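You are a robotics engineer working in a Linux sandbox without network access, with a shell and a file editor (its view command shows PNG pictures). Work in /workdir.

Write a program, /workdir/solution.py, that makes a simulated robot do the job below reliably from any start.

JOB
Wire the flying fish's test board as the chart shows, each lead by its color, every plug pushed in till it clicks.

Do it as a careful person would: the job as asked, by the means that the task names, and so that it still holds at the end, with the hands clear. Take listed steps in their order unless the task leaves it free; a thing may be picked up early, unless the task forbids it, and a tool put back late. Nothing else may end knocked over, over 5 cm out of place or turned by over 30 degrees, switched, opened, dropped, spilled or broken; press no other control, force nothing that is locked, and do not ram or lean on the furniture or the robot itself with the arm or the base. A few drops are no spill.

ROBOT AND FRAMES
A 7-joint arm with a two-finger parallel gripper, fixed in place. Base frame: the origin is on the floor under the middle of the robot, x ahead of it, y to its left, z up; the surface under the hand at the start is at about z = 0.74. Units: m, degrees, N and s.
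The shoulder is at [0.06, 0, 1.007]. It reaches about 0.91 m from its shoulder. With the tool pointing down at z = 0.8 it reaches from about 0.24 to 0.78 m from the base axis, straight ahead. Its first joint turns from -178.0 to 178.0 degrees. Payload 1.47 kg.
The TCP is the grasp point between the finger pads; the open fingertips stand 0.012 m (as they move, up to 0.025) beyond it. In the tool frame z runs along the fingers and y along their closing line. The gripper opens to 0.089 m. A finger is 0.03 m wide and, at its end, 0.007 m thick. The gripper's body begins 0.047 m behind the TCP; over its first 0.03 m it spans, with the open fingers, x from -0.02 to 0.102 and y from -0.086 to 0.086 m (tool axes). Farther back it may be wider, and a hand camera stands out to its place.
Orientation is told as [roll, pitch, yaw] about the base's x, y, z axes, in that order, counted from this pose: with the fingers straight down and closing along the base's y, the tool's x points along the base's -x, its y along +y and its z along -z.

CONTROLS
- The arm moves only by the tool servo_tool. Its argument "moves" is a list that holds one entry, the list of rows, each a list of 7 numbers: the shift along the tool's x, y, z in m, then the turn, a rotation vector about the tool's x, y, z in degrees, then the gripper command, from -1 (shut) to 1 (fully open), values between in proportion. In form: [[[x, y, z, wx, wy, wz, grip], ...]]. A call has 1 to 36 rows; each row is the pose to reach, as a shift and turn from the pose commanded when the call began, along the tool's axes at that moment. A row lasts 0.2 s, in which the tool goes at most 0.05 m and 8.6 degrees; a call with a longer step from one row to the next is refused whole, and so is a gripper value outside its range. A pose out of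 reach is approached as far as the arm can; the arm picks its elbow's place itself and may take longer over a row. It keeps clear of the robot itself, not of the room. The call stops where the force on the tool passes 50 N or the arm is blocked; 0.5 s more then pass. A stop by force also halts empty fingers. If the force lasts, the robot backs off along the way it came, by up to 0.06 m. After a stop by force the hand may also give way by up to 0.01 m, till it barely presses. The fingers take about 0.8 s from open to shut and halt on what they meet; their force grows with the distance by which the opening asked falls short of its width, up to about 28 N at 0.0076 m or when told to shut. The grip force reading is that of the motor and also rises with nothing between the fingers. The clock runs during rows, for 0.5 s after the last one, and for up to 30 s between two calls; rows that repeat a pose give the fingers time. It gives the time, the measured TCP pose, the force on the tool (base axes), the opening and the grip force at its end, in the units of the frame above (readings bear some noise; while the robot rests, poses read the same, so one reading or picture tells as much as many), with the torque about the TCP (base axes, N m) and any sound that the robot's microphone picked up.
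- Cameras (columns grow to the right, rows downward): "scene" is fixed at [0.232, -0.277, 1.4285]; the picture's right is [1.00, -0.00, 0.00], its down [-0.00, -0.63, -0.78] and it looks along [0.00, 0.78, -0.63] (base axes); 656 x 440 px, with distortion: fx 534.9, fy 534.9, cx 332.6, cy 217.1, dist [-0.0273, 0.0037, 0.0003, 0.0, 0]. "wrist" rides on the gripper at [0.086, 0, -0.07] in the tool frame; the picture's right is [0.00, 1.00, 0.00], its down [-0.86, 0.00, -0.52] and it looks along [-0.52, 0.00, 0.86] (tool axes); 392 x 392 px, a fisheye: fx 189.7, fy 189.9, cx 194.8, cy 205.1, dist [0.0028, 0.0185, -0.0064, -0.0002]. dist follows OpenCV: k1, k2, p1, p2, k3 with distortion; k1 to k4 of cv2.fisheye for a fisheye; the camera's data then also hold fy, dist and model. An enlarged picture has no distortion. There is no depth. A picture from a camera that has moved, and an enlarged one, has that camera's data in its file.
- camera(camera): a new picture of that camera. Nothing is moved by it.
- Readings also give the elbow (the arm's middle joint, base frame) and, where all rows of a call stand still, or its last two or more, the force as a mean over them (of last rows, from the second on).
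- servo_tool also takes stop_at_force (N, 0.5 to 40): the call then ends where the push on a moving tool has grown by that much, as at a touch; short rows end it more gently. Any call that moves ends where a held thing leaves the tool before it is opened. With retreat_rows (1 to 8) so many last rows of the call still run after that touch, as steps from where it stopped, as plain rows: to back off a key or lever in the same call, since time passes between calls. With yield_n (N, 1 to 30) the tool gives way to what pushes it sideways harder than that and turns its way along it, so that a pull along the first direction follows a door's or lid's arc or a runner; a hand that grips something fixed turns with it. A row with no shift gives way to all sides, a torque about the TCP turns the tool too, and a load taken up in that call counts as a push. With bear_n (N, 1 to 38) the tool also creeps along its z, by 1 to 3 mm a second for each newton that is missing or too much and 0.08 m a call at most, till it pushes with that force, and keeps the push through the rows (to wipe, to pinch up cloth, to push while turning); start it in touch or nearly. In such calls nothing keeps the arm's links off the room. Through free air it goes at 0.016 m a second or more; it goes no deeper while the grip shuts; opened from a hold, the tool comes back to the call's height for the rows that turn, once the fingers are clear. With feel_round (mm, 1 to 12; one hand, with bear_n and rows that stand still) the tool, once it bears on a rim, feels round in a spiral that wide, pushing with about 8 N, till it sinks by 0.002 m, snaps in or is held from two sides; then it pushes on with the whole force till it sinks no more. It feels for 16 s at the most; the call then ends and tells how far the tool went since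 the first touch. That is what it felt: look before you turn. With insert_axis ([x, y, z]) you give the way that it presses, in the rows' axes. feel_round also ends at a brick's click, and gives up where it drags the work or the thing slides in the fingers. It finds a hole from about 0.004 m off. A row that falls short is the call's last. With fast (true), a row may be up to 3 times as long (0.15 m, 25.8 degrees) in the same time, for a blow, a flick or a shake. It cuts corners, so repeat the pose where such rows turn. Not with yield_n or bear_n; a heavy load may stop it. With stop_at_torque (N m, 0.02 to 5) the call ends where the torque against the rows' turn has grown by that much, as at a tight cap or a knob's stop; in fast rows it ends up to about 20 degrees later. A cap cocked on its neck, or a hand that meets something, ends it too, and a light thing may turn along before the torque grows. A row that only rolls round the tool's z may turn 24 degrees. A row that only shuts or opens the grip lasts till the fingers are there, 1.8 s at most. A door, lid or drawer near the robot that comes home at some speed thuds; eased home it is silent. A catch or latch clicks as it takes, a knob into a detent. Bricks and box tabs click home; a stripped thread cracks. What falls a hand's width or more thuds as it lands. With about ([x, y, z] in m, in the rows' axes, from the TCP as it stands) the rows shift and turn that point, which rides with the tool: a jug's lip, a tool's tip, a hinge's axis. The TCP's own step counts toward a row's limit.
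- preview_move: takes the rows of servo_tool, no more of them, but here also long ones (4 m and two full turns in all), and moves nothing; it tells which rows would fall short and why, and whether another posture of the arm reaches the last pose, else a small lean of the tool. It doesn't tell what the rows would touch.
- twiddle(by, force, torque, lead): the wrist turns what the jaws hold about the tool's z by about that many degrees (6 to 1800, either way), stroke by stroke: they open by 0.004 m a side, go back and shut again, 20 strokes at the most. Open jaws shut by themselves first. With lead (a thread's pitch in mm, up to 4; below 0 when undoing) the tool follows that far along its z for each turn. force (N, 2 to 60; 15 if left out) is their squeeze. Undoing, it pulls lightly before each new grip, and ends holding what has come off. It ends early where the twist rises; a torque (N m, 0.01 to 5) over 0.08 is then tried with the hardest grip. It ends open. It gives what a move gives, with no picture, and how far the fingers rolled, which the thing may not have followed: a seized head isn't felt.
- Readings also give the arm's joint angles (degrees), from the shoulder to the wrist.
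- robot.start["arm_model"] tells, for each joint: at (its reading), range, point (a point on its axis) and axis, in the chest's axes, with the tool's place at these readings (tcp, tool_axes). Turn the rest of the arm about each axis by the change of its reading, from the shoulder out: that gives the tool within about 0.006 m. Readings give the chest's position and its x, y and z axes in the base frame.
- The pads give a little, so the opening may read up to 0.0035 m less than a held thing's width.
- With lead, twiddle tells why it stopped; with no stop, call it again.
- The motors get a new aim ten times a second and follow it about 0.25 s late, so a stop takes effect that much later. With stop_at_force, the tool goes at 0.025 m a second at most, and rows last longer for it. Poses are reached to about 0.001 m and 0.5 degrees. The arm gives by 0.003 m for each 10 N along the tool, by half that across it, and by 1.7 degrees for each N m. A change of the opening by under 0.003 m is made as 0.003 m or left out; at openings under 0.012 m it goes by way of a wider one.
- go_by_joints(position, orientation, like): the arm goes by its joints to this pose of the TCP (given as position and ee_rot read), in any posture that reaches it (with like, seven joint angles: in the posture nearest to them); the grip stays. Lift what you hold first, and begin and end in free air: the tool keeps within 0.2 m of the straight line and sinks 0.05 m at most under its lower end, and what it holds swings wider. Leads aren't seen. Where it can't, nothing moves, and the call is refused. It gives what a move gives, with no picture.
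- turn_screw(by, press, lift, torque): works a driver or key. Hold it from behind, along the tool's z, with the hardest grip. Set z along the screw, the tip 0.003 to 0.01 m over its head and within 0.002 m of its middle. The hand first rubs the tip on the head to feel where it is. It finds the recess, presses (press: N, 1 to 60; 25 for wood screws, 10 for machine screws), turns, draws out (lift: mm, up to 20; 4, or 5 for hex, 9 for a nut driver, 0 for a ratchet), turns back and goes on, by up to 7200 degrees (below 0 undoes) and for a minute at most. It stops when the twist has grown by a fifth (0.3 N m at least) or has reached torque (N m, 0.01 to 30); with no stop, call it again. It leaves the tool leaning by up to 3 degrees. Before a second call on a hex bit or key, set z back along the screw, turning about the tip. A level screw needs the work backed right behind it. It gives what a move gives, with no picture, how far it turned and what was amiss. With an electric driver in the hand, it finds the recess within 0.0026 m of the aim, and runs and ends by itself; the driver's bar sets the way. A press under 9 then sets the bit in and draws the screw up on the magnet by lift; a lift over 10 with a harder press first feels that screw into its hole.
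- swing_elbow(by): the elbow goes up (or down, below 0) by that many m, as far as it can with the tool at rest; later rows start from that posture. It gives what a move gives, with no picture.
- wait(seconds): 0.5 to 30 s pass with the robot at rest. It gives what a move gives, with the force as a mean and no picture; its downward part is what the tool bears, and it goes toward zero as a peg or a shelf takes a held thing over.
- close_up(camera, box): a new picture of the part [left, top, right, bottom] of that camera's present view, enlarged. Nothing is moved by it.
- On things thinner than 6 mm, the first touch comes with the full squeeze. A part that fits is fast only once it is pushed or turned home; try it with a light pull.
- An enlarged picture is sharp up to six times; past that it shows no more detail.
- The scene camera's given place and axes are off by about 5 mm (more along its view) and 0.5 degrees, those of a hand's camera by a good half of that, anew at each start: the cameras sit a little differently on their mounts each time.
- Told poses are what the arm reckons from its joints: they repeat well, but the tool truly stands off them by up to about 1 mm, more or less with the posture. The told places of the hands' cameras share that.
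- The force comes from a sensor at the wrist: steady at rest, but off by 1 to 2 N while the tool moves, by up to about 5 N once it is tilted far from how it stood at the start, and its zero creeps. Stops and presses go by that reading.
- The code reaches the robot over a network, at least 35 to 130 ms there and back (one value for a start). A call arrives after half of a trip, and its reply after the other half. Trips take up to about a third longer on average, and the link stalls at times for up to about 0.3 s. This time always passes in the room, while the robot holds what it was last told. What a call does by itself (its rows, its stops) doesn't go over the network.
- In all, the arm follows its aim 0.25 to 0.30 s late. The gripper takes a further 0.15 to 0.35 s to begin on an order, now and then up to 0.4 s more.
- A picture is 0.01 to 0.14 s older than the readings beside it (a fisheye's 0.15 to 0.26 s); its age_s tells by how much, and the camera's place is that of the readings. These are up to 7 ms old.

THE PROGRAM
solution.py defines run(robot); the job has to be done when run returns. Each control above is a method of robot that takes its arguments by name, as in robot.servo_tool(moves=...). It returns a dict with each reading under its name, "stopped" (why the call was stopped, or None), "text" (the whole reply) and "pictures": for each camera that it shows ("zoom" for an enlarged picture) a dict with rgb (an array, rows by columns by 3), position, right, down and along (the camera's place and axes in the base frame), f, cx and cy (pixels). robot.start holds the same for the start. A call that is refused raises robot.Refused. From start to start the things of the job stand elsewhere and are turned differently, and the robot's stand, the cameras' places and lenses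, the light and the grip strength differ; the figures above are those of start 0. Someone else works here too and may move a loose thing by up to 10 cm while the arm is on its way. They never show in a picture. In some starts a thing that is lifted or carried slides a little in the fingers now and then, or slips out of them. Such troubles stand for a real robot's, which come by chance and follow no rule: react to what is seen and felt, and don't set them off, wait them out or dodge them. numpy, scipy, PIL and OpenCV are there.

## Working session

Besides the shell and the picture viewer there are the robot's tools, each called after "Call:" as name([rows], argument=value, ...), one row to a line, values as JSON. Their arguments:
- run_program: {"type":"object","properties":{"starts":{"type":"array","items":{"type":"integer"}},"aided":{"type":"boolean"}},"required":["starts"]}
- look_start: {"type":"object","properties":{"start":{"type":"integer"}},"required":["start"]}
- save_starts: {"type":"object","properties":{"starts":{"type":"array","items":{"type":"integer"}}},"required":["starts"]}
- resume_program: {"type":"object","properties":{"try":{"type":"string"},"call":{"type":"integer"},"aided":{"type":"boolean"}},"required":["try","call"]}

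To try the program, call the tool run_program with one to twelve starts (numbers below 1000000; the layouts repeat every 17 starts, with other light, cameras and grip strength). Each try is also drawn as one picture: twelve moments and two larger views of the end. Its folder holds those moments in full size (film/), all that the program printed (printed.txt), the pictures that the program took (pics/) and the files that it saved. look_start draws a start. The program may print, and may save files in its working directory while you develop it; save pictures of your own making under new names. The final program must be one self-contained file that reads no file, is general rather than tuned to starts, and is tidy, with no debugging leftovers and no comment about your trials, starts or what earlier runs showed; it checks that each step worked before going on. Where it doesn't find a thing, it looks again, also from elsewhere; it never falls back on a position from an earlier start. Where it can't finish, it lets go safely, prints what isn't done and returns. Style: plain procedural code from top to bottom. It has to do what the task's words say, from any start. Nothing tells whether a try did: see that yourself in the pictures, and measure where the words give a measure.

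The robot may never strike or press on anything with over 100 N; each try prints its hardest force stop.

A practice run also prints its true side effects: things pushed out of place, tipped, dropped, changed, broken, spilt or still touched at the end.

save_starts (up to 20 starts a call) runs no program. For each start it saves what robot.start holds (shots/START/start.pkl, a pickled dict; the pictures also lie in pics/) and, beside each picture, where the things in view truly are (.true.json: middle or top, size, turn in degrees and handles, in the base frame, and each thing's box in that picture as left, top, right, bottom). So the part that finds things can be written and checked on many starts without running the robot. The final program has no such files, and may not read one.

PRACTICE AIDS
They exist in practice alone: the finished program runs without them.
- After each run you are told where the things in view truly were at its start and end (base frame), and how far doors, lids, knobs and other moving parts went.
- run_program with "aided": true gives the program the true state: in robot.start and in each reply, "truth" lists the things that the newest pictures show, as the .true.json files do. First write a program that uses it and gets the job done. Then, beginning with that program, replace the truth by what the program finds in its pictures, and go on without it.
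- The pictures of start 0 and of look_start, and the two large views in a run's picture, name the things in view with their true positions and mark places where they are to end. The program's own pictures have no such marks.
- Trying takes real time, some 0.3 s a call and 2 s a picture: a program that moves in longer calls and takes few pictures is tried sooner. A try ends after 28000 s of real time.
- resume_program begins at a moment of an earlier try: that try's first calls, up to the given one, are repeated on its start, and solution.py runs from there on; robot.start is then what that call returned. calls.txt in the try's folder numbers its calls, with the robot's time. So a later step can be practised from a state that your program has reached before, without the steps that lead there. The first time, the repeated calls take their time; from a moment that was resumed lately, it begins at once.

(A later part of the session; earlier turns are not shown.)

```bash
cd /workdir && cat src/e_see.py src/f_look.py
```

```text
# Each lead's tint against the table: log(red / green), and log(red and green / blue).
TINTS = {"red": (0.93, 0.54), "yellow": (0.14, 0.93), "blue": (-0.37, -0.71), "green": (-0.67, 0.12)}
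# The plug from the pin's tip to the cable: places along its axis, from the front of its body (the nose), and radii.
PLUG_RADIUS, PIN_LENGTH, PLUG_WAIST = 0.006, 0.009, 0.016
PLUG_PROFILE = np.array([(PIN_LENGTH, 0.0), (PIN_LENGTH, 0.0017), (0.0072, 0.0027), (0.0, 0.0027), (0.0, PLUG_RADIUS),
                         (-0.026, PLUG_RADIUS), (-0.026, 0.0043), (-0.037, 0.0028), (-0.037, 0.0017), (-0.042, 0.0017)])
# The bars whose means over a colour's map sum to about 1.4 at the nose of a plug.
PLUG_BARS = [(-25, -1, 0, 5, 1.0), (-25, -1, 8, 12, -0.8), (2, 9, 0, 6, -0.4), (-36, -27, 0, 2, 0.3),
             (-38, -30, 5, 8, -0.15), (-50, -39, 0, 3, 0.25)]


def tints(rgb):
    logs = np.log(rgb + 4.0)
    return logs.mean(-1), np.stack([logs[..., 0] - logs[..., 1], logs[..., :2].mean(-1) - logs[..., 2]], -1)


def outline(pic, corners, grow=0):
    """The picture's pixels that the convex hull of these points covers."""
    mask = np.zeros(pic["rgb"].shape[:2], np.uint8)
    cv2.fillConvexPoly(mask, cv2.convexHull(np.clip(project(pic, corners), -3000, 3000).round().astype(np.int32)), 1)
    return cv2.dilate(mask, np.ones((2 * grow + 1,) * 2, np.uint8)) > 0


def box_corners(*spans):
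    return np.array(np.meshgrid(*spans)).reshape(3, -1).T


def paint(pic, state, distance):
    """Adds to the picture how much each pixel looks like each lead (0 to 1), for things at about this distance."""
    per_mm = pic["f"] / distance / 1000
    bright, tint = tints(cv2.GaussianBlur(pic["rgb"].astype(np.float32), (0, 0), max(0.6, 0.25 * per_mm)))
    tint -= state["table tint"]
    strength = np.linalg.norm(tint, axis=-1)
    maps = {}
    for colour, wanted in TINTS.items():
        along = tint @ np.array(wanted) / np.dot(wanted, wanted)
        hue = along * np.linalg.norm(wanted) / (strength + 1e-6)
        maps[colour] = np.clip((along - 0.3) / 0.3, 0, 1) * np.clip((hue - 0.85) / 0.06, 0, 1)
    window = np.ones((int(32 * per_mm) | 1,) * 2, np.uint8)
    ground = cv2.morphologyEx(bright, cv2.MORPH_CLOSE, window)
    dark = np.clip((ground - bright - 0.65) / 0.3, 0, 1) * np.clip((0.4 - strength) / 0.14, 0, 1)
    shine = cv2.getStructuringElement(cv2.MORPH_ELLIPSE, (int(5.5 * per_mm) | 1,) * 2)
    maps["black"] = cv2.morphologyEx(dark, cv2.MORPH_CLOSE, shine) * np.clip((ground - bright - 0.15) / 0.15, 0, 1)
    base = box_corners((BASE_SPAN[0] - 0.002, BASE_SPAN[1] + 0.002), (BASE_FRONT - 0.002, 0.07), (0.0, BASE_HEIGHT))
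    wood = outline(pic, board_point(state["board"], *base.T))
    maps["yellow"][wood] *= np.clip((tint[wood][:, 1] - 0.75) / 0.15, 0, 1)
    return {**pic, "per metre": 1000 * per_mm, "maps": {colour: seen.astype(np.float32) for colour, seen in maps.items()}}


def bar_sums(flat, angle, bars):
    """At each cell of a millimetre map, the weighted means of the map over pairs of bars that lie at this angle.

    A pair of bars runs from back to front, and from inner to outer on both sides (mm)."""
    reach = max(max(-back, front) + outer for back, front, _, outer, _ in bars)
    rows, columns = np.mgrid[-reach:reach + 1, -reach:reach + 1]
    cos, sin, _ = heading(angle)
    x, y = columns * cos + rows * sin, np.abs(rows * cos - columns * sin)
    kernel = np.zeros(x.shape, np.float32)
    for back, front, inner, outer, weight in bars:
        part = (x >= back) & (x <= front) & (y >= inner) & (y <= outer)
        kernel[part] += weight / part.sum()
    return cv2.filter2D(flat.astype(np.float32), -1, kernel, borderType=cv2.BORDER_CONSTANT)


def table_grid(board, s_span, d_span):
    """Points a millimetre apart at the height of a lying plug's axis: columns run along s, rows along d."""
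    return plane(board_point(board, s_span[0], d_span[0], PLUG_RADIUS), 0.001 * heading(board["angle"]),
                 0.001 * heading(board["angle"] + 90), round(np.ptp(s_span) * 1000), round(np.ptp(d_span) * 1000))


def find_plugs(pic, board, colour, grid):
    """Likely plugs of this colour lying on that grid of the table, the likeliest first."""
    flat = np.nan_to_num(sample(pic, grid, pic["maps"][colour]))
    angles = np.arange(0, 360, 10)
    scores = np.array([bar_sums(flat, angle, PLUG_BARS) for angle in angles])
    best, turned, plugs = scores.max(0), scores.argmax(0), []
    rows, columns = np.mgrid[:flat.shape[0], :flat.shape[1]]
    back = np.array([heading(a) for a in angles])[turned] * 13
    middles = np.dstack([columns - back[..., 0], rows - back[..., 1]])
    while best.max() > 0.8 and len(plugs) < 5:
        j, i = np.unravel_index(best.argmax(), best.shape)
        axis = heading(board["angle"] + angles[turned[j, i]])
        plugs.append({"colour": colour, "nose": grid[j, i], "axis": axis, "score": float(best[j, i])})
        offset = middles - middles[j, i]
        along, square = offset @ back[j, i, :2] / 13, (offset ** 2).sum(-1)
        best[(along > -42) & (along < 24) & (square - along ** 2 < 81) | (square < 110)] = 0
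    return plugs


def waist(plug):
    """The point on the plug's axis where the fingers take it."""
    return plug["nose"] - PLUG_WAIST * plug["axis"]


def plug_frame(axis):
    """Rows: along the plug, level to its left, and up from it."""
    side = np.cross(UP, axis) / np.linalg.norm(np.cross(UP, axis))
    return np.array([axis, side, np.cross(axis, side)])


def plug_outline(plug, eye):
    """Points on the plug's outline as seen from the eye, counted from its nose, and their outward directions."""
    axis, view = plug["axis"], eye - plug["nose"]
    side = np.cross(axis, view) / np.linalg.norm(np.cross(axis, view))
    toward, points, normals = np.cross(side, axis), [], []
    for front, back in zip(PLUG_PROFILE, PLUG_PROFILE[1:]):
        run, rim = back - front, max(front[1], back[1])
        outward = np.array([run[1], -run[0]]) / np.linalg.norm(run)
        count = int(np.ceil(np.linalg.norm(run) / (0.002 if run[0] else 0.0005)))
        for place, radius in front + run * (np.arange(count)[:, None] + 0.5) / count:
            bulge = 0.0 if run[0] else -np.sign((view @ axis - place) * outward[0]) * np.sqrt(rim ** 2 - radius ** 2)
            for hand in (side, -side):
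                points.append(place * axis + radius * hand + bulge * toward)
                normals.append(outward[0] * axis + outward[1] * hand)
    return np.array(points), np.array(normals)


def plug_pixels(pic, plug, margin):
    """The picture's pixels that the plug covers, with a margin (m)."""
    return outline(pic, plug["nose"] + plug_outline(plug, pic["position"])[0], round(margin * pic["per metre"]))


def fit_plug(pics, plug, leeway):
    """Fits the plug's outline to the edges and its colour in the pictures, by drawing poses ever nearer the best ones.

    Leeway: how far its waist may lie off along, across and up (m), and how far it may be turned and tipped (degrees)."""
    images = [np.dstack([pic["rgb"] / np.percentile(pic["rgb"], 80), pic["maps"][plug["colour"]]]) for pic in pics]
    draws, frame = np.random.default_rng(0), plug_frame(plug["axis"])
    poses, best = draws.uniform(-1, 1, (4000, 5)) * leeway, plug
    for gap in np.geomspace(0.0015, 0.0002, 16):
        turns = Rotation.from_rotvec(poses[:, 3:] @ [frame[2], -frame[1]], degrees=True).as_matrix()
        noses = waist(plug) + poses[:, :3] @ frame + PLUG_WAIST * turns @ plug["axis"]
        scores = np.zeros(len(poses))
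        for pic, image in zip(pics, images):
            points, normals = plug_outline(plug, pic["position"] + plug["nose"] - best["nose"])
            smooth = cv2.GaussianBlur(image.astype(np.float32), (0, 0), 0.5 * gap * pic["per metre"])
            smooth[pic.get("fingers", False)] = np.nan
            inner, outer = (sample(pic, noses[:, None] + (points + way * gap * normals) @ turns.transpose(0, 2, 1), smooth)
                            for way in (-1, 1))
            edges = np.tanh(np.linalg.norm((inner - outer)[..., :3], axis=-1) / 0.4)
            colours = np.where(points @ plug["axis"] > 1e-4, -inner[..., 3], inner[..., 3] - outer[..., 3])
            scores += np.nan_to_num(edges + colours * gap / 0.002).mean(1) / len(pics)
        order = np.argsort(-scores)[:60]
        best = dict(plug, nose=noses[order[0]], axis=turns[order[0]] @ plug["axis"], edges=scores[order[0]])
        kept = poses[order]
        steps = 0.7 * (kept[draws.integers(60, size=600)] - kept[draws.integers(60, size=600)])
        steps += draws.normal(size=(600, 5)) * gap * [0.1, 0.1, 0.1, 300, 300]
        poses = np.clip(np.vstack([kept, np.tile(kept[:30], (20, 1)) + steps]), -leeway, leeway)
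    inside = plane(best["nose"] - 0.002 * best["axis"] - 0.003 * frame[1], -0.002 * best["axis"], 0.003 * frame[1], 12, 3)
    best["filled"] = np.mean([np.nan_to_num(sample(pic, inside, pic["maps"][plug["colour"]])).mean() for pic in pics])
    return best


TRAVEL_HEIGHT = 0.115       # of the TCP over the table: the fingertips then clear everything on the board
FREE_HEIGHT = 0.23          # and here they are beyond the reach of a lead that is plugged in at both ends
# Where the camera stands to look over the table (s, d, h): as a rule, and when a plug is missing.
STATIONS = [(s, -0.09, 0.3) for s in (-0.16, 0.09, 0.34)]
WIDER_STATIONS = [(s, -0.17, 0.33) for s in (-0.35, -0.2, 0.0, 0.22, 0.44)]
TABLE_SPANS = (-0.52, 0.6), (-0.31, -0.002)


def close_look(robot, state, points):
    """An enlarged, calibrated and painted wrist picture that shows these points."""
    now, mount = state["now"], state["mount"]
    axes = tool_axes(now)
    view = dict(mount, position=now["position"] + axes @ mount["position"],
                **{name: axes @ mount[name] for name in ("right", "down", "along")})
    view = corrected(view, state["error"])
    pixels = np.clip(project(view, points), 2, np.array(mount["rgb"].shape[1::-1]) - 2)
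    box = [int(v) for v in (*pixels.min(0), *np.ceil(pixels.max(0)))]
    pic = corrected(robot.close_up(camera="wrist", box=box)["pictures"]["zoom"], state["error"])
    return paint(pic, state, (np.mean(points, 0) - pic["position"]) @ pic["along"])


def travel(robot, state, target, yaw):
    """Goes to the target with an empty hand, rising clear of the board first.

    The fingers stay apart, so that they can't pinch a cable that has ridden up with them."""
    here, height = state["now"]["position"], state["board"]["origin"][2] + TRAVEL_HEIGHT
    if here[2] < height - 0.02:
        move(robot, state, np.append(here[:2], height), wrist_yaw(state["now"]))
    state["opening"] = 0.035
    return move(robot, state, np.append(target[:2], max(target[2], height)), yaw)


def locate_board(robot, state):
    """Finds the board roughly, measures the table's height, then calibrates on the sockets. Tells if that worked."""
    if "error" in state: return True  #D
    table = state["board"]["origin"][2]
    raise_elbow(robot, state)
    for attempt in range(5):
        if attempt:
            place = SHOULDER + 0.42 * heading(bearing(robot.start["position"]) + (0, 0, 45, -45, -90)[attempt]) + 0.12 * UP
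            move(robot, state, place, bearing(place) - (25 if attempt > 1 else 90))
        pics = [robot.camera(camera=name)["pictures"][name] for name in ("scene", "wrist")[:1 + (attempt > 0)]]
        board, likeness = max((find_board(pic, table) for pic in pics), key=lambda found: found[1])
        if likeness < (0.6 if attempt == 0 else 0.5):
            continue
        place = board_point(board, 0.075, -0.16, 0.4)
        move(robot, state, camera_over(place, bearing(place) - 25), bearing(place) - 25)
        pic = robot.camera(camera="wrist")["pictures"]["wrist"]
        state["board"], likeness = find_board(pic, table, board)
        log("board", state["board"], likeness)  #D
        if likeness < 0.6:
            continue
        front = plane(board_point(state["board"], -0.2, -0.22, 0.0), 0.005 * heading(board["angle"]),
                      0.005 * heading(board["angle"] + 90), 110, 40)
        state["table tint"] = np.nanmedian(tints(sample(pic, front))[1], (0, 1))
        feel_table(robot, state, pic)
        if calibrate(robot, state):
            return True
    return False


def feel_table(robot, state, pic):
    """Measures the table's height with a light touch at the barest of some spots in front of the board."""
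    board = state["board"]

    def unevenness(spot):
        patch = sample(pic, plane(spot - [0.03, 0.03, 0], 0.002 * heading(0), 0.002 * heading(90), 31, 31))
        return np.nan_to_num(np.ptp(np.log(patch + 4), axis=(0, 1)).max(), nan=9.0)

    spots = [board_point(board, s, d, 0.0) for s in np.arange(-0.2, 0.36, 0.03) for d in (-0.09, -0.12, -0.15, -0.18)]
    spot = min(spots, key=unevenness)
    yaw, state["opening"] = bearing(spot) - 25, 0.0
    move(robot, state, spot + (TIP + 0.03) * UP, yaw)
    reply = move(robot, state, spot + (TIP - 0.03) * UP, yaw, speed=0.015, stop_at_force=2.0)
    if reply["stopped"]:
        board["origin"][2] = reply["position"][2] - TIP
    log("table", board["origin"][2])  #D


def calibrate(robot, state):
    """Views the sockets from three sides, and fits the board's pose and the wrist camera's mounting to that."""
    board, pics = state["board"], []
    views = ([(s, -0.12, bearing(board_point(board, s, -0.04, 0.0)) - 25) for s in (-0.14, 0.06, 0.27)]
             + [(s, -0.11, board["angle"]) for s in (0.22, 0.02, -0.2)]
             + [(s, -0.11, board["angle"] - 180) for s in (-0.1, 0.12, 0.34)])
    for s, d, yaw in views:
        place = board_point(board, s, d, 0.185)
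        yaw = yaw_in_range(yaw, place)
        travel(robot, state, camera_over(place, yaw), yaw)
        pics.append(robot.camera(camera="wrist")["pictures"]["wrist"])
    state["board"], state["error"], sightings = fit_board(pics, board)
    log("calibrated", state["board"], state["error"], len(sightings), len(set(sightings)))  #D
    return len(sightings) >= 18 and len(set(sightings)) >= 8


def socket_point(state, name, depth=0.0):
    return board_point(state["board"], SOCKETS[name], depth, SOCKET_HEIGHT)


def table_view(board, pics):
    """The table from straight above, a millimetre a pixel, pieced together from the nearest of these pictures."""
    grid = table_grid(board, *TABLE_SPANS)
    colours = np.array([sample(pic, grid) for pic in pics])
    distances = np.array([np.linalg.norm(grid - pic["position"], axis=-1) for pic in pics])
    nearest = (distances + np.isnan(colours[..., 0])).argmin(0)
    rgb = np.choose(nearest[..., None], colours)
    bright = tints(rgb)[0]
    steps = np.median(np.nan_to_num(np.abs(bright[4:124] - bright[:120]))[:, 270:920], axis=1)
    off_table = np.isnan(bright)
    off_table[:steps.argmax() + 6] |= steps.max() > 0.06
    maps = {colour: np.where(off_table, 0, np.choose(nearest, [sample(pic, grid, pic["maps"][colour]) for pic in pics]))
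            for colour in pics[0]["maps"]}
    return {"position": grid[0, 0] + 100 * UP, "right": heading(board["angle"]), "down": heading(board["angle"] + 90),
            "along": -UP, "f": 1e5, "cx": 0.0, "cy": 0.0, "per metre": 1000.0, "rgb": np.nan_to_num(rgb), "maps": maps,
            "grid": grid, "off table": off_table, "margin": ndimage.distance_transform_edt(~off_table) / 1000}


def other_leads(view, colour):
    return np.max([values for other, values in view["maps"].items() if other != colour], axis=0)


def check_sockets(state, pics, sharp):
    """Moves the seated plugs to a map of their own in each picture; sharp pictures unlist those that aren't home.

    Gives the plugs that seem to hang in a socket without having clicked."""
    inward, hanging = heading(state["board"]["angle"] + 90), []
    for pic in pics:
        pic["maps"]["seated"] = np.zeros_like(pic["maps"]["black"])
    for colour, *sockets in CHART:
        for name in sockets:
            pic = min(pics, key=lambda pic: np.linalg.norm(pic["position"] - socket_point(state, name)))
            guess = {"colour": colour, "nose": socket_point(state, name, -0.003), "axis": inward, "socket": name}
            body = sample(pic, guess["nose"] - np.linspace(0.006, 0.02, 8)[:, None] * inward, pic["maps"][colour]).mean()
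            if np.isnan(body) or name not in state["seated"] and body < 0.45:
                continue
            plug = fit_plug([pic], guess, np.array([0.006, 0.006, 0.0, 3.0, 0.0]))
            depth = board_coords(state["board"], plug["nose"])[1]
            log("   socket", name, name in state["seated"], depth, plug["edges"], plug["filled"]) if name not in state["seated"] or depth < -0.003 or plug["filled"] < 0.45 else None  #D
            if name in state["seated"] and (plug["filled"] > 0.3 and depth > -0.0045 or not sharp):
                for each in pics:
                    covered = plug_pixels(each, plug, 0.0015)
                    each["maps"][colour][covered], each["maps"]["seated"][covered] = 0, 1
            else:
                state["seated"].discard(name)
                if plug["filled"] > 0.45 and plug["edges"] > 0.2 and name not in state["vacant"]:
                    hanging.append(dict(plug, score=1.2))
    return hanging


def survey(robot, state, stations):
    """Looks down on the table from these stations. Gives the plugs that are still to be pushed in."""
    board, pics = state["board"], []
    yaw, here = board["angle"] - 90, board_coords(board, state["now"]["position"])[0]
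    for s, d, h in stations[::1 if here < stations[len(stations) // 2][0] else -1]:
        place = board_point(board, s, d, h)
        travel(robot, state, camera_over(place, yaw), yaw_in_range(yaw, place))
        spread = board_point(board, [s - 0.14, s + 0.14, s, s], [-0.14, -0.14, 0.005, -0.28], 0.0)
        pics.append(close_look(robot, state, spread))
    dump("survey", pics, {})  #D
    loose = check_sockets(state, pics, stations is STATIONS)
    view = state["view"] = table_view(board, pics)
    for colour, sockets in LEADS.items():
        hanging = [plug for plug in loose if plug["colour"] == colour]
        wanted = len(sockets - state["seated"]) - len(hanging)
        found = find_plugs(view, board, colour, view["grid"]) if wanted else []
        log("   found", colour, [p["score"] for p in found]) if wanted and (len(found) != wanted or found[-1]["score"] < 1.2) else None  #D
        found = [plug for plug in found if plug["score"] > (0.95 if stations is STATIONS else 0.85)
                 and all(np.linalg.norm((plug["nose"] - other["nose"])[:2]) > 0.02 for other in hanging)
                 and sum(np.linalg.norm(plug["nose"] - spot) < 0.012 for spot in state["unconfirmed"]) < 2]
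        loose += [fit_plug([view], plug, np.array([0.003, 0.003, 0.0, 8.0, 0.0])) for plug in found[:wanted]]
    return loose
```

```bash
cd /workdir && cat src/g_pick.py src/h_plug.py
```

```text
NOSE_IN_HAND = np.array([0.021, 0.0, TIP - PLUG_RADIUS])
# One side of the nearly shut hand, from the fingertip up: how far it stands out beyond the pad, its z, its half width.
FINGER_OUTLINE = np.array([(0.0, TIP, 0.015), (0.0075, TIP, 0.015), (0.0075, 0.0175, 0.015), (0.014, 0.0175, 0.015),
                           (0.014, -0.012, 0.015), (0.018, -0.018, 0.01), (0.029, -0.029, 0.007), (0.052, -0.038, 0.007)])


def hand_points(opening):
    """Points on the underside of the hand and its camera, in the tool frame."""
    steps = np.arange(0, len(FINGER_OUTLINE) - 0.99, 0.2)
    out, z, half = (np.interp(steps, np.arange(len(FINGER_OUTLINE)), column) for column in FINGER_OUTLINE.T)
    fingers = [np.stack([x * half, side * (opening / 2 + out), z], 1) for x in (-1, -0.33, 0.33, 1) for side in (-1, 1)]
    return np.vstack(fingers + [box_corners((-0.02, 0.02), (-0.05, 0.0, 0.05), (-0.045,)),
                                box_corners((0.075, 0.102), (-0.017, 0.0, 0.017), (-0.058,))])


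def clearance(state, points):
    """The least distance from these points to the board and to what is plugged into it."""
    blocks = [(*BASE_SPAN, BASE_FRONT, 0.07, BASE_HEIGHT + 0.001)]
    blocks += [(left, right, 0.0, MODULE_DEPTH, MODULE_HEIGHT) for left, right, _, _ in MODULES]
    blocks += [(left, right, 0.036, MODULE_DEPTH, MODULE_HEIGHT + 0.016) for left, right, _, _ in MODULES[1:]]
    blocks += [(SOCKETS[name] - 0.006, SOCKETS[name] + 0.006, -0.04, 0.0, SOCKET_HEIGHT + 0.006) for name in state["seated"]]
    left, right, front, back, top = np.array(blocks).T[:, :, None]
    s, d, h = board_coords(state["board"], points)
    gaps = np.array([np.maximum(left - s, s - right), np.maximum(front - d, d - back), h - top])
    return (np.linalg.norm(np.maximum(gaps, 0), axis=0) + np.minimum(gaps.max(0), 0)).min()


def clutter_map(pic, plug, along, side):
    """Where other cables lie round the plug: a millimetre a cell, the nose at row 30 and column 75."""
    corner = plug["nose"] - 0.075 * along - 0.03 * side - 0.002 * UP
    grid, clutter = plane(corner, 0.001 * along, 0.001 * side, 120, 61), np.zeros((61, 120))
    for colour, values in pic["maps"].items():
        if colour == "black":
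            values = values * ((values > 0.97) | ~plug_pixels(pic, plug, 0.007))
        if colour in (plug["colour"], "black"):
            values = values * ~plug_pixels(pic, plug, 0.002)
        flat = np.nan_to_num(sample(pic, grid, values))
        if colour == plug["colour"]:
            flat[24:37, :40] = 0
            flat[27:34, 52:73] = sample(pic, grid[27:34, 52:73], pic["maps"][colour]) < 0.2
        clutter = np.maximum(clutter, flat)
    return clutter


def plan_grip(state, pic, plug):
    """The least risky way to set the fingers down round a plug without landing on a cable or touching the board.

    They may land ahead of their place or behind it and slide there, which pushes crossing cables away."""
    facing = np.degrees(np.arctan2(plug["axis"][1], plug["axis"][0]))
    along, side, table = heading(facing), heading(facing + 90), state["board"]["origin"][2]
    clutter = clutter_map(pic, plug, along, side) * ("socket" not in plug)
    bodies = cv2.dilate(cv2.erode(clutter, cv2.getStructuringElement(cv2.MORPH_ELLIPSE, (9, 9))), np.ones((7, 25)))
    yaw = yaw_in_range(facing - 180, plug["nose"], 8.0)
    askew = 0.03 * np.radians(abs(wrap(yaw - facing + 180)))
    tip = np.degrees(np.arcsin(plug["axis"][2]))
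    options, rows = [], np.arange(61) - 30
    for left in (8.5, 11.0, 14.0):
        for right in (8.5, 11.0, 14.0):
            under = (rows > left - 2) & (rows < left + 9) | (rows < 2 - right) & (rows > -right - 9)
            between = (rows <= left - 2) & (rows >= 2 - right)
            for ahead in (0, 6, 12, 18, 24, 30, 36, -8, -16, -24, -32) if abs(tip) < 10 else (0,):
                columns = slice(37 + ahead, 72 + ahead)
                risk = clutter[under, columns].sum() + 0.7 * clutter[between, columns].sum()
                risk += 0.5 * bodies[(rows < left + 16) & (rows > -right - 16), columns].sum()
                risk += (0.3 * ahead + 4) * (ahead > 0) + (10 - 0.4 * ahead) * (ahead < 0)
                risk += 0.8 * (abs(left - 11) + abs(right - 11)) + 0.1 * clutter[between, 37:72].sum() * (ahead != 0)
                options += [(risk + abs(roll), risk, left / 1000 + askew, right / 1000 + askew, ahead / 1000, roll)
                            for roll in (0, -5, 5, -10, 10)]
    for _, risk, left, right, ahead, roll in sorted(options):
        lean = (roll, tip if abs(tip) > 4 and not ahead else 0.0, 0.0)
        axes = upright(yaw, lean)
        hand = hand_points(left + right) @ axes.T
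        lowest, place = table - hand[:, 2].min(), plug["nose"] - axes @ NOSE_IN_HAND
        flat = ahead != 0 or place[2] < lowest + 0.002
        place[2] = lowest if flat else place[2] - 0.0005
        landing = place + ahead * along + (left - right) / 2 * side
        if min(clearance(state, where + hand) for where in (place, landing)) > 0.0015:
            return {"risk": risk, "yaw": yaw, "lean": lean, "opening": left + right, "place": place, "landing": landing,
                    "overshoot": 0.02 * along * (ahead < 0), "flat": flat}
    return None


def inspect_plug(robot, state, plug):
    """Finds the plug afresh in two close views and fits its pose. Gives it and the view from above, or None."""
    board, pics = state["board"], []
    facing = np.degrees(np.arctan2(plug["axis"][1], plug["axis"][0]))
    yaw, along, side = yaw_in_range(facing - 180, plug["nose"]), heading(facing), heading(facing + 90)
    side *= 1 if side @ heading(board["angle"] + 90) < 0 else -1
    middle = plug["nose"] - 0.013 * along
    for aside in (0.07, 0.0):
        travel(robot, state, camera_over(middle + 0.018 * along + aside * side + 0.18 * UP, yaw), yaw)
        pics.append(close_look(robot, state, middle + 0.05 * np.array([along, -along, side, -side])))
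    s, d, _ = board_coords(board, middle)
    fits = [fit_plug(pics, plug, np.array([0.007, 0.005, 0.004, 5.0, 10.0]))] if "socket" in plug else []
    for seen in find_plugs(pics[1], board, plug["colour"], table_grid(board, (s - 0.07, s + 0.07), (d - 0.07, d + 0.07))):
        if np.linalg.norm((seen["nose"] - 0.013 * seen["axis"] - middle)[:2]) < 0.02:
            for nose, axis in ((seen["nose"], seen["axis"]), (seen["nose"] - 0.026 * seen["axis"], -seen["axis"])):
                guess = dict(seen, nose=nose + 0.007 * UP, axis=axis)
                fits.append(fit_plug(pics, guess, np.array([0.004, 0.004, 0.01, 10.0, 35.0])))
    fitted = max(fits, key=lambda fit: fit["edges"], default=None)
    dump("inspect", pics, fitted or plug)  #D
    log("   fit", plug["colour"], board_coords(board, fitted["nose"]), fitted["axis"], "score", fitted["score"], "filled", fitted["filled"], [f["edges"] for f in fits], truth_error(state, fitted)) if fitted else log("   not seen")  #D
    sure = fitted is not None and fitted["filled"] > 0.4 and fitted["edges"] > 0.2
    if "socket" in plug and not (sure and "socket" in fitted):
        state["vacant"].add(plug["socket"])
    return (fitted, pics[1]) if sure else None


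def lower_fingers(robot, state, plan):
    """Takes the parted fingers down to their landing, gently at the end. Gives how far above it they stopped."""
    yaw, lean, landing = plan["yaw"], plan["lean"], plan["landing"]
    outward = -upright(yaw, lean)[:, 2]
    state["opening"] = plan["opening"]
    move(robot, state, landing + 0.075 * outward, yaw, lean)
    move(robot, state, landing + (0.045 if state["seated"] else 0.022) * outward, yaw, lean)
    if not move(robot, state, landing + 0.008 * outward, yaw, lean, speed=0.025, stop_at_force=4.0)["stopped"]:
        move(robot, state, landing - 0.004 * plan["flat"] * outward, yaw, lean, speed=0.012, stop_at_force=2.0)
    log("   down", state["now"]["position"] - landing, bool(state["now"]["stopped"]), state["now"]["ft_force"], state["now"]["grip_width"] - plan["opening"])  #D
    return state["now"]["position"][2] - landing[2]


def grip_plug(robot, state, plan):
    """Sets the fingers down as planned and shuts them. Tells whether they hold just a plug."""
    yaw, lean, place = plan["yaw"], plan["lean"], plan["place"].copy()
    if lower_fingers(robot, state, plan) > 0.003:
        return False
    if np.linalg.norm(plan["landing"] - place) > 0.004:
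        place[2] = state["now"]["position"][2] + 0.0007
        move(robot, state, np.append(state["now"]["position"][:2], place[2]), yaw, lean)
        for goal in [place + plan["overshoot"]] * int(plan["overshoot"].any()) + [place]:
            move(robot, state, goal, yaw, lean, speed=0.025, stop_at_force=6.0)
        log("   slid", state["now"]["position"] - place, bool(state["now"]["stopped"]), state["now"]["ft_force"])  #D
    width = set_opening(robot, state, 0.0)["grip_width"]
    log("   width", width, state["now"]["ft_force"])  #D
    return 0.0105 < width < 0.0135


def let_go(robot, state):
    """Opens a little, draws the fingers straight out, then rises till no cable can still cling to them.

    Where a cable holds the hand back, it opens wider and gives way to the pull."""
    now = state["now"]
    axes, yaw = tool_axes(now), wrist_yaw(now)
    lean = Rotation.from_matrix(upright(yaw).T @ axes).as_rotvec(degrees=True)
    least = state["opening"] or max(0.02, now["grip_width"] + 0.006)
    for wider in (0.0, 0.01, 0.025):
        zero = np.array(set_opening(robot, state, min(least + wider, FULL_OPENING))["ft_force"])
        if haul(robot, state, now["position"] - 0.05 * axes[:, 2], yaw, lean):
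            break
    for opening, bearable in ((0.035, 4.0), (0.06, 5.0), (0.02, 6.0), (0.06, 8.0), (0.035, 12.0), (0.035, 20.0)):
        here, state["opening"] = np.array(state["now"]["position"][:2]), opening
        top = np.append(here * min(1.0, 0.58 / np.linalg.norm(here)), state["board"]["origin"][2] + FREE_HEIGHT)
        if not move(robot, state, top, yaw, speed=0.04, stop_at_force=bearable)["stopped"]:
            return
        pull = (state["now"]["ft_force"] - zero) * [1, 1, 0]
        log("   CLING", state["now"]["ft_force"] - zero, board_coords(state["board"], state["now"]["position"]))  #D
        haul(robot, state, state["now"]["position"] + 0.04 * pull / (np.linalg.norm(pull) + 0.2), yaw)


CARRY_HEIGHT = 0.075        # of the TCP over the table
STIFFNESS = 2500.0          # N/m, a little more than the arm shows at the fingertips
# Where the pin is aimed, one try after another: along the board and up from the socket's middle.
AIMS = [(0.0, 0.0), (0.0, 0.0), (0.0, 0.0025), (0.0, -0.0025), (0.0025, 0.0), (-0.0025, 0.0)]


def holding(state):
    return 0.009 < state["now"]["grip_width"] < 0.015


def carry(robot, state, target, yaw, lean=(0.0, 0.0, 0.0)):
    """Moves the held plug. Tells whether it arrived, still held."""
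    return haul(robot, state, target, yaw, lean) and holding(state)


def lift_clear(robot, state):
    """Takes the held plug out from under the sockets, then up to the carrying height."""
    board, yaw = state["board"], wrist_yaw(state["now"])
    s, d, h = board_coords(board, state["now"]["position"])
    if d > -0.07 and not carry(robot, state, board_point(board, s, -0.075, h + 0.014), yaw):
        return False
    return carry(robot, state, board_point(board, s, min(d, -0.075), CARRY_HEIGHT), yaw)


def plug_in_hand(robot, state, colour):
    """The held plug's nose and axis in the tool frame, from a close view; None if no such plug shows.

    One view tells distance poorly, so the depth at which the plug was gripped counts too, as far as it fits."""
    axes, tcp = tool_axes(state["now"]), np.array(state["now"]["position"])
    pic = close_look(robot, state, tcp + box_corners((-0.02, 0.048), (-0.016, 0.016), (0.02,)) @ axes.T)
    left, right = (box_corners((-0.016, 0.016), (side * 0.0075, side * 0.03), (-0.03, TIP + 0.002)) for side in (-1, 1))
    pic["fingers"] = outline(pic, tcp + left @ axes.T) | outline(pic, tcp + right @ axes.T)
    guess = {"colour": colour, "nose": tcp + axes @ [NOSE_IN_HAND[0], 0.0, state["grip depth"]], "axis": axes[:, 0]}
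    fits = [fit_plug([pic], guess, np.array([0.015, 0.004, slide, 2.0, 35.0])) for slide in (0.0007, 0.012)]
    plug, weights = max(fits, key=lambda fit: fit["edges"]), [np.exp(fit["edges"] / 0.01) for fit in fits]
    nose, axis = (np.average([fit[part] for fit in fits], 0, weights) for part in ("nose", "axis"))
    nose, axis = axes.T @ (nose - tcp), axes.T @ axis
    gap = state["grip depth"] - (nose[2] - 0.016 * axis[2])  #D
    dump("hand", [pic], plug)  #D
    log("   in hand", nose * 1000, "tip", np.degrees(-np.arcsin(axis[2])), "filled", plug["filled"], "edges", plug["edges"], "gap", gap * 1000, truth_error(state, plug))  #D
    return (nose, axis) if plug["filled"] > 0.5 and plug["edges"] > 0.25 else None


def press(robot, state, zero, advance, aim=None):
    """One step along the sockets' axis, giving way to any sideways force (or, while free, closing in on the aim).

    Gives the force with which the hand then pushes inward, and the sideways force."""
    inward = heading(state["board"]["angle"] + 90)
    force = state["now"]["ft_force"] - zero
    free = aim is not None and np.linalg.norm(force) < 1.2
    shift = 0.7 * (aim - state["now"]["position"]) if free else force / STIFFNESS
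    shift += (advance - shift @ inward) * inward
    force = servo(robot, state, [[*(shift @ tool_axes(state["now"])), 0.0, 0.0, 0.0]])["ft_force"] - zero
    log("      step", advance * 1000, np.array(board_coords(state["board"], state["now"]["position"])) * 1000, force @ np.c_[heading(state["board"]["angle"]), inward, UP], state["now"].get("heard"))  #D
    return -force @ inward, np.linalg.norm(force - (force @ inward) * inward)


def push_home(robot, state, zero, home):
    """Pushes the held plug in, step by step, till it clicks; then takes the load off. Tells whether it clicked."""
    inward, sideways = heading(state["board"]["angle"] + 90), 0.0
    for _ in range(36):
        push, sideways = press(robot, state, zero, 0.002 if sideways < 4 else 0.0007, home)
        depth = (state["now"]["position"] - home) @ inward
        if "snap" in state["now"]["text"] and depth > -0.005:
            for _ in range(5):
                if max(abs(push), sideways) > 2:
                    push, sideways = press(robot, state, zero, -push / STIFFNESS)
            return True
        if push > np.interp(depth, (-0.0075, -0.003), (14, 41)) or depth > 0.008 or not holding(state):
            return False
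    return False


def pull_out(robot, state, zero, home):
    """Draws the held plug straight back till its pin is clear of the socket. Tells whether it is."""
    inward = heading(state["board"]["angle"] + 90)
    for _ in range(25):
        push, _ = press(robot, state, zero, -0.003)
        if (state["now"]["position"] - home) @ inward < -PIN_LENGTH - 0.003 or push < -38:
            break
    for _ in range(5):
        if abs(push) > 3:
            push, _ = press(robot, state, zero, -push / STIFFNESS)
    return holding(state) and (state["now"]["position"] - home) @ inward < -PIN_LENGTH - 0.001


def seat_plug(robot, state, colour, name):
    """Takes the held plug before its socket, sees how it lies in the fingers and pushes it home. Tells if it clicked."""
    board, socket = state["board"], socket_point(state, name)
    along, inward = heading(board["angle"]), heading(board["angle"] + 90)
    yaw = yaw_in_range(board["angle"] - 90, socket)
    for across, up in AIMS:
        if not carry(robot, state, board_point(board, SOCKETS[name], -0.075, CARRY_HEIGHT), yaw):
            return False
        raise_elbow(robot, state)
        held = plug_in_hand(robot, state, colour)
        if held is None or held[0][0] > 0.032:
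            return False
        nose, tip = held[0], np.degrees(np.arcsin(held[1][2]))
        lean = (0.0, tip if abs(tip) > 2 else 0.0, 0.0)
        axes = upright(yaw, lean)
        expected = socket - axes @ nose
        home = expected + np.mean(state["socket errors"][-3:] or [np.zeros(3)], axis=0) + across * along + up * UP
        if abs(tip) > 20 or clearance(state, home + hand_points(2 * PLUG_RADIUS) @ axes.T) < 0.002:
            return False
        for back, high in ((0.02, 0.006), (PIN_LENGTH + 0.004, 0.0)):
            if not carry(robot, state, home - back * inward + high * UP, yaw, lean):
                return False
        zero = np.array(state["now"]["ft_force"])
        if push_home(robot, state, zero, home):
            error = state["now"]["position"] - expected
            log("   CLICK", name, error @ np.c_[along, inward, UP] * 1000)  #D
            state["socket errors"].append(np.clip(error, -0.0025, 0.0025))
            return True
        log("   no click", name)  #D
        if not pull_out(robot, state, zero, home):
            return False
    return False


def crowding(state, colour):
    """How much of the table round each pixel of its view is taken by other leads, or isn't known to be there (0 to 1)."""
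    view = state["view"]
    return cv2.GaussianBlur(np.maximum(other_leads(view, colour), view["off table"]).astype(np.float32), (0, 0), 18)


def put_down(robot, state, colour):
    """Lays the held plug on a bare spot of the table nearby, and lets go."""
    board, view, yaw = state["board"], state["view"], wrist_yaw(state["now"])
    here = board_coords(board, state["now"]["position"])
    s, d, _ = board_coords(board, view["grid"])
    cost = crowding(state, colour) + 0.3 * np.hypot(s - here[0], d - here[1]) + 10 * (np.abs(d + 0.13) > 0.035)
    spot = view["grid"].reshape(-1, 3)[cost.argmin()]
    log("   put down at", board_coords(board, spot))  #D
    stuck = here[1] > -0.04 and here[2] > SOCKET_HEIGHT
    if holding(state) and not stuck:
        carry(robot, state, board_point(board, here[0], min(here[1], -0.075), here[2]), yaw)
        carry(robot, state, np.append(spot[:2], board["origin"][2] + max(here[2], 0.045)), yaw)
    if holding(state) and not stuck:
        low = np.append(state["now"]["position"][:2], board["origin"][2] + TIP + 0.001)
        move(robot, state, low, yaw, speed=0.02, stop_at_force=3.0)
    let_go(robot, state)
```

```bash
cd /workdir && cat src/i_drag.py src/j_run.py src/z_debug.py
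```

```text
CABLE_LENGTH = 0.33         # from one plug's tail to the other's
TRACE_STEP = 0.004


def trace_cable(view, colour, start, angles, spread):
    """Follows a lead's cable over the table's view, under other leads too, from near the start at one of these angles.

    Gives the points of the likeliest smooth course, as far as it shows."""
    own, others = cv2.GaussianBlur(view["maps"][colour], (0, 0), 1.0), cv2.dilate(other_leads(view, colour), None)
    gain = np.maximum(2.4 * np.minimum(own, 0.8) - 1, 0.9 * others - 1)
    turns = np.array([0, -6, 6, -14, 14, -25, 25, -42, 42])
    aside, angles = (v.ravel() for v in np.meshgrid(np.linspace(-spread, spread, 13), np.radians(angles)))
    courses = (start[0] + 1j * start[1] + 1j * aside * np.exp(1j * angles))[:, None]
    scores, best = np.zeros(len(courses)), (0.0, courses[0])
    for _ in range(round(CABLE_LENGTH / TRACE_STEP)):
        angles = angles[:, None] + np.radians(turns)
        ends = courses[:, -1:] + TRACE_STEP * np.exp(1j * angles)
        gains = sample(view, np.stack([ends.real, ends.imag, np.full(ends.shape, view["grid"][0, 0, 2])], -1), gain)
        again = (np.abs(courses[:, None, :-2] - ends[..., None]) < 0.004).any(-1)
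        scores = (scores[:, None] + np.minimum(np.nan_to_num(gains, nan=-1.0), 1 - 1.2 * again) - (turns / 36) ** 2).ravel()
        order = np.argsort(-scores)
        cells = np.round(ends.ravel() / 0.002) + 1e4 * np.round(angles.ravel() / 0.2)
        kept = order[np.sort(np.unique(cells[order], return_index=True)[1])[:250]]
        courses = np.column_stack([courses[kept // len(turns)], ends.ravel()[kept]])
        angles, scores = angles.ravel()[kept], scores[kept]
        if scores[0] > best[0]:
            best = scores[0], courses[0]
        if scores[0] < best[0] - 9:
            break
    return np.column_stack([best[1].real, best[1].imag, np.full(len(best[1]), view["grid"][0, 0, 2])])


def plan_pinch(state, colour, course):
    """Where to pinch a cable: on a bare stretch early in its course, past leads that cross it there. None if nowhere."""
    view, options = state["view"], []
    others = other_leads(view, colour)
    everything = np.maximum(others, view["maps"][colour])
    under = np.nan_to_num(sample(view, course, others)) > 0.4
    for i in range(4, len(course) - 4):
        along = (course[i + 3] - course[i - 3]) / np.linalg.norm(course[i + 3] - course[i - 3])
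        side, middle = np.cross(UP, along), course[i - 3:i + 4].mean(0)
        patch = plane(middle - 0.017 * along - 0.02 * side, 0.001 * along, 0.001 * side, 35, 41)
        lying, foreign = (np.nan_to_num(sample(view, patch, values), nan=1.0).mean(1) for values in (everything, others))
        cost = np.interp(i * TRACE_STEP, (0.0, 0.035, 0.14, 0.33), (0.2, 0.0, 0.6, 4.5)) + 0.3 * under[i:18].any()
        cost += 20 * np.nan_to_num(sample(view, patch, view["off table"]), nan=1.0).mean()
        cost += 0.6 * sum(np.linalg.norm(spot[:2] - middle[:2]) < 0.015 for spot in state["pinched"])
        for half in (9, 6):
            rows = np.abs(np.arange(41) - 20)
            blocked = 12 * lying[(rows > half - 3) & (rows < half + 10)].mean() + 4 * foreign[rows < half].mean()
            options.append((cost + blocked + 0.1 * (9 - half), i, half, middle, along))
    for cost, i, half, middle, along in sorted(options, key=lambda option: option[0]):
        landing = np.append(middle[:2], state["board"]["origin"][2] + TIP)
        yaw = bearing(landing) - 270 + (np.degrees(np.arctan2(along[1], along[0])) - bearing(landing) + 90) % 180
        if cost < 5 and clearance(state, landing + hand_points(0.002 * half) @ upright(yaw).T) > 0.002:
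            return {"yaw": yaw, "lean": (0.0, 0.0, 0.0), "opening": 0.002 * half, "landing": landing, "flat": True,
                    "length": i * TRACE_STEP, "along": along, "cost": cost}
    return None


def drag_goal(state, colour, end, plan, length):
    """Where to take the pinched cable so that the plug, trailing this length behind it, comes to lie in the open."""
    board, view = state["board"], state["view"]
    goals, crowded = view["grid"][::10, ::10], crowding(state, colour)
    back, way = (end - goals) * [1, 1, 0], (goals - plan["landing"]) * [1, 1, 0]
    far, run = np.linalg.norm(back, axis=-1) + 1e-6, np.linalg.norm(way, axis=-1) + 1e-6
    rests = goals + back * ((0.9 * length + 0.02) / far)[..., None]
    cost = 8 * np.nan_to_num(sample(view, rests, crowded), nan=1.0) + 2 * crowded[::10, ::10]
    cost += 2 * run + 30 * np.maximum(0, length + 0.07 - far) - 0.25 * (way @ plan["along"]) / run
    cost += 30 * np.maximum(0, np.abs(board_coords(board, rests)[1] + 0.15) - 0.055)
    s, d, _ = board_coords(board, goals)
    margin, anchors = view["margin"][::10, ::10], LEADS[colour] & state["seated"]
    cost += 10 * ((d > -0.075) | (margin < 0.02) | (np.abs(s - 0.08) > 0.42))
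    cost += (8 if anchors else 25) * np.maximum(0, 0.07 - margin)
    for name in anchors:
        span = np.linalg.norm(goals - socket_point(state, name, -0.04), axis=-1)
        cost += 60 * np.maximum(0, span - 0.8 * (CABLE_LENGTH - length))
    return goals.reshape(-1, 3)[cost.argmin()]


def drag_lead(robot, state, colour, course, unseen=0.0, hanging=False):
    """Pinches a cable and draws the plug at the start of its course (or so much farther on) out into the open.

    One that hangs over the table's edge is lifted above it on the way. Tells whether there was a place to pinch."""
    plan = plan_pinch(state, colour, course)
    if plan is None:
        log("   no pinch", len(course))  #D
        return False
    goal, landing = drag_goal(state, colour, course[0], plan, plan["length"] + unseen), plan["landing"]
    log("   drag", colour, board_coords(state["board"], landing)[:2], "to", board_coords(state["board"], goal)[:2], {k: plan[k] for k in ("opening", "length", "cost")}, len(course))  #D
    state["pinched"].append(landing)
    travel(robot, state, landing, plan["yaw"])
    if lower_fingers(robot, state, plan) < 0.005 and set_opening(robot, state, 0.0)["grip_width"] < 0.006:
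        log("   pinched", state["now"]["grip_width"])  #D
        goal, onward = np.append(goal[:2], landing[2]), goal - course[0]
        turn = np.degrees(np.arctan2(np.cross(plan["along"], onward)[2], plan["along"] @ onward))
        yaw = np.clip(plan["yaw"] + np.clip(turn, -70, 70), bearing(goal) - 345, bearing(goal) - 15)
        for part, high in ((0.0, 0.012), (0.5, plan["length"] + unseen if hanging else 0.035), (1.0, 0.02)):
            place = landing + part * (goal - landing) + high * UP
            if not haul(robot, state, place, plan["yaw"] + part * (yaw - plan["yaw"])) and not hanging:
                break
        low = np.append(state["now"]["position"][:2], landing[2] + 0.004)
        move(robot, state, low, wrist_yaw(state["now"]), speed=0.025, stop_at_force=3.0)
    let_go(robot, state)
    return True


CLEAN = 12.0        # a plug whose grip is riskier than this is dragged clear first


def burial(board, plugs, name):
    """How badly a plug in this socket would bar the way to these loose plugs."""
    s, d, _ = board_coords(board, np.array([waist(plug) for plug in plugs]).reshape(-1, 3))
    return (np.interp(np.abs(s - SOCKETS[name]), (0.04, 0.07), (1, 0)) * np.interp(d, (-0.11, -0.06), (0, 1))).sum()


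def choose(state, loose):
    """The plug to take next, and its socket.

    Plugs at the table's edge go first, then uncovered ones, begun leads and plugs near the board. None is seated over
    a loose one if that can wait."""
    board, view, options = state["board"], state["view"], []
    for plug in loose:
        plan = plan_grip(state, view, plug)
        plug["risk"] = min(plan["risk"], 35.0) if plan else 35.0
    for colour, *sockets in CHART:
        free = [name for name in sockets if name not in state["seated"]]
        plugs = [plug for plug in loose if plug["colour"] == colour]
        foreign = [plug for plug in loose if plug["colour"] != colour]
        for plug in plugs:
            s, d, _ = board_coords(board, waist(plug))
            cost = plug["risk"] - 100 * d - 25 * (len(free) == 1) + 8 * len(state["attempts"][colour])
            cost += 30 * sum(burial(board, foreign, name) for name in free)
            cost -= np.interp(np.nan_to_num(sample(view, waist(plug), view["margin"]), nan=1.0), (0.015, 0.025), (90, 0))
            name = min(free, key=lambda name: abs(SOCKETS[name] - s))
            for other in [other for other in plugs if other is not plug and "socket" not in plug]:
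                on_left = np.cross(plug["axis"] + other["axis"], plug["nose"] - other["nose"])[2] > 0
                name = free[0 if on_left else 1]
                cost += 0.4 * other["risk"] + 1000 * ("socket" in other)
                cost += 50 * max(burial(board, [other], name), np.interp(board_coords(board, other["nose"])[1], (-0.07, -0.03), (0, 1)))
                cost += 150 * max(0.0, np.linalg.norm(other["nose"] - socket_point(state, name)) - 0.25)
            log("   option", colour, name, (s, d), "score", plug["score"], "risk", plug["risk"], "cost", cost)  #D
            options.append((cost, len(options), plug, name))
    return min(options)[2:]


def wire_plug(robot, state, plug, plan, name):
    """Takes one plug to its socket. Tells whether it clicked in; the hand ends empty either way."""
    colour, table = plug["colour"], state["board"]["origin"][2]
    zero = np.array(state["now"]["ft_force"])
    if not grip_plug(robot, state, plan):
        let_go(robot, state)
        return False
    height = waist(plug)[2]
    state["grip depth"] = state["now"]["position"][2] - (height if height > table + 0.0085 else table + PLUG_RADIUS)
    if "socket" in plug:
        home = state["now"]["position"] + socket_point(state, plug["socket"]) - plug["nose"]
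        pull_out(robot, state, zero, home)
    if lift_clear(robot, state) and seat_plug(robot, state, colour, name):
        let_go(robot, state)
        return True
    put_down(robot, state, colour)
    return False


def work_on(robot, state, plug, name):
    """Looks closely at a plug, then wires it or drags it clear; where one way keeps failing, it takes the other."""
    attempts = state["attempts"][plug["colour"]]
    state["pull"] = min(6.0 + 3 * attempts.count("grip"), 15.0)
    found = inspect_plug(robot, state, plug)
    if found is None:
        state["unconfirmed"].append(plug["nose"])
        return
    plug, plan = found[0], plan_grip(state, found[1], found[0])
    log("   plan", plan and dict({k: v for k, v in plan.items() if k in ("risk", "yaw", "lean", "opening", "flat")}, off=plug_frame(plug["axis"]) @ (plan["landing"] - plan["place"])))  #D
    bearable = CLEAN + 25 * (attempts.count("drag") // 2)
    if plan and ("socket" in plug or plan["risk"] <= bearable and attempts[-2:] != ["grip", "grip"]):
        attempts.append("grip")
        if wire_plug(robot, state, plug, plan, name):
            state["seated"].add(name)
            state["vacant"].clear()
            attempts.clear()
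        else: log("   FAILED"); state["failed"].append(plug["nose"])  #D
    else:
        attempts.append("drag")
        backward = np.degrees(np.arctan2(-plug["axis"][1], -plug["axis"][0]))
        course = trace_cable(state["view"], plug["colour"], plug["nose"] - 0.03 * plug["axis"], [backward], 0.003)
        drag_lead(robot, state, plug["colour"], course)


def draw_from_edge(robot, state, loose):
    """Draws in a lead that runs off the table where a plug of it is missing. Tells whether it did."""
    view = state["view"]
    for colour, sockets in LEADS.items():
        missing = len(sockets - state["seated"]) - sum(plug["colour"] == colour for plug in loose)
        at_edge = cv2.blur(view["maps"][colour], (3, 3)) * (view["margin"] < 0.005)
        if missing > 0 and at_edge.max() > 0.6 and len(state["attempts"][colour]) < 5:
            course = trace_cable(view, colour, view["grid"].reshape(-1, 3)[at_edge.argmax()], np.arange(0, 360, 20), 0.003)
            log("   EDGE", colour, len(course))  #D
            if drag_lead(robot, state, colour, course, min(CABLE_LENGTH + 0.12 - TRACE_STEP * len(course), 0.25), True):
                state["attempts"][colour].append("drag")
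                return True
    return False


def uncover_plug(robot, state):
    """Follows a lead whose plug doesn't show as far as it goes, and draws that end out. Tells whether it could."""
    board, view = state["board"], state["view"]
    for colour in sorted(LEADS, key=lambda colour: len(state["attempts"][colour])):
        seated = list(LEADS[colour] & state["seated"])
        if len(seated) == 1:
            course = trace_cable(view, colour, socket_point(state, seated[0], -0.04), [board["angle"] - 90], 0.014)
            unseen = CABLE_LENGTH - TRACE_STEP * len(course)
        elif not seated:
            thickest = view["grid"].reshape(-1, 3)[cv2.blur(view["maps"][colour], (9, 9)).argmax()]
            course, unseen = trace_cable(view, colour, thickest, np.arange(0, 360, 20), 0.003), 0.03
        if len(seated) < 2 and drag_lead(robot, state, colour, course[::-1], np.clip(unseen, 0.0, 0.1)):
            state["attempts"][colour].append("drag")
            state["unconfirmed"].clear()
            return True
    return False


def wire_board(robot, state):
    """Looks the table over and wires one plug after another, till all sit or nothing more can be done."""
    for _ in range(50):
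        checkpoint(state)  #D
        loose = survey(robot, state, STATIONS)
        if len(state["seated"]) == len(SOCKETS):
            return
        if draw_from_edge(robot, state, loose):
            continue
        loose = loose or survey(robot, state, WIDER_STATIONS)
        if loose:
            plug, name = choose(state, loose)
            log("TAKE", plug["colour"], name, plug["risk"])  #D
            work_on(robot, state, plug, name)
        elif not uncover_plug(robot, state):
            return


def run(robot):
    start = robot.start
    start = start if "wrist" in start.get("pictures", {}) else dict(start, pictures=robot.camera(camera="wrist")["pictures"])  #D
    axes, camera = tool_axes(start), start["pictures"]["wrist"]
    mount = dict(camera, position=axes.T @ (camera["position"] - start["position"]),
                 **{name: axes.T @ camera[name] for name in ("right", "down", "along")})
    state = {"now": start, "opening": 0.0, "pull": 6.0, "mount": mount, "board": {"origin": 0.74 * UP},
             "seated": set(), "vacant": set(), "unconfirmed": [], "pinched": [], "socket errors": [],
             "attempts": {colour: [] for colour in LEADS}}
    begin(robot, state)  #D
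    try:
        if locate_board(robot, state):
            wire_board(robot, state)
            place, yaw = board_point(state["board"], 0.08, -0.1, 0.38), state["board"]["angle"] - 90
            travel(robot, state, camera_over(place, yaw), yaw_in_range(yaw, place))
    except robot.Refused as refusal:
        print("A call was refused:", refusal)
        let_go(robot, state)
    missing = [name for name in SOCKETS if name not in state["seated"]]
    print("Not done: no plug in " + ", ".join(missing) + "." if missing else "All ten plugs are in.")
    finish(state)  #D


import pickle, os
DBG = {"n": 0, "calls": 0, "f": None}
def fmt(v):
    if isinstance(v, dict): return "{" + ", ".join(k + ":" + fmt(x) for k, x in v.items()) + "}"
    if isinstance(v, (list, tuple, np.ndarray)): return "[" + " ".join(fmt(x) for x in v) + "]"
    if isinstance(v, (float, np.floating)): return ("%.4f" if abs(v) < 0.7 else "%.3f" if abs(v) < 2 else "%.1f") % v
    return str(v)
def log(*a):
    DBG["f"].write("%5.0f c%-4d" % (DBG["state"]["now"]["time"], DBG["calls"]) + " ".join(fmt(x) for x in a) + "\n"); DBG["f"].flush()
def slim(pic): return {k: v for k, v in pic.items() if k != "maps"}
def dump(tag, pics, plug):
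    DBG["n"] += 1
    st = DBG["state"]
    pickle.dump({"pics": [slim(p) for p in pics], "plug": {k: v for k, v in plug.items() if k != "pic"}, "time": st["now"]["time"],
                 "state": {k: st[k] for k in ("board", "table tint", "seated", "error")}, "now": {k: v for k, v in st["now"].items() if k != "pictures"}},
                open("d%03d_%s.pkl" % (DBG["n"], tag), "wb"))
def truth_error(state, plug):
    T = [t for t in DBG.get("truth", []) if t["name"] == plug["colour"] + " plug"]
    if not T: return ""
    m = plug["nose"] - 0.014 * plug["axis"]; t = min(T, key=lambda t: np.linalg.norm(t["centre"] - m))
    return "err " + fmt(plug_frame(plug["axis"]) @ (m - t["centre"])) + " tilt %s" % t["tilt"]
def begin(robot, state):
    DBG["f"] = open("log.txt", "w"); DBG["state"] = state; state["failed"] = []
    for name in ("servo_tool", "camera", "close_up", "wait", "preview_move", "go_by_joints", "swing_elbow"):
        def wrapped(*a, _f=getattr(robot, name), **k):
            r = _f(*a, **k); DBG["calls"] += 1
            if r.get("truth"): DBG["truth"] = r["truth"]
            if r.get("heard") and r["heard"] != "snap": log("   HEARD", r["heard"])
            if r.get("stopped") and "as much as was asked" not in r["stopped"]: log("   STOPPED", r["stopped"])
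            return r
        setattr(robot, name, wrapped)
    if RESUME:
        saved = pickle.loads(RESUME); state.update(saved); DBG["calls"] = saved["calls"] + 1
def checkpoint(state):
    pickle.dump(dict({k: v for k, v in state.items() if k not in ("now", "view", "mount")}, calls=DBG["calls"]), open("cp%d.pkl" % DBG["calls"], "wb"))
    log("checkpoint")
def finish(state):
    checkpoint(state); print("failed attempts", len(state["failed"]), "drags", len(state["pinched"]))
```

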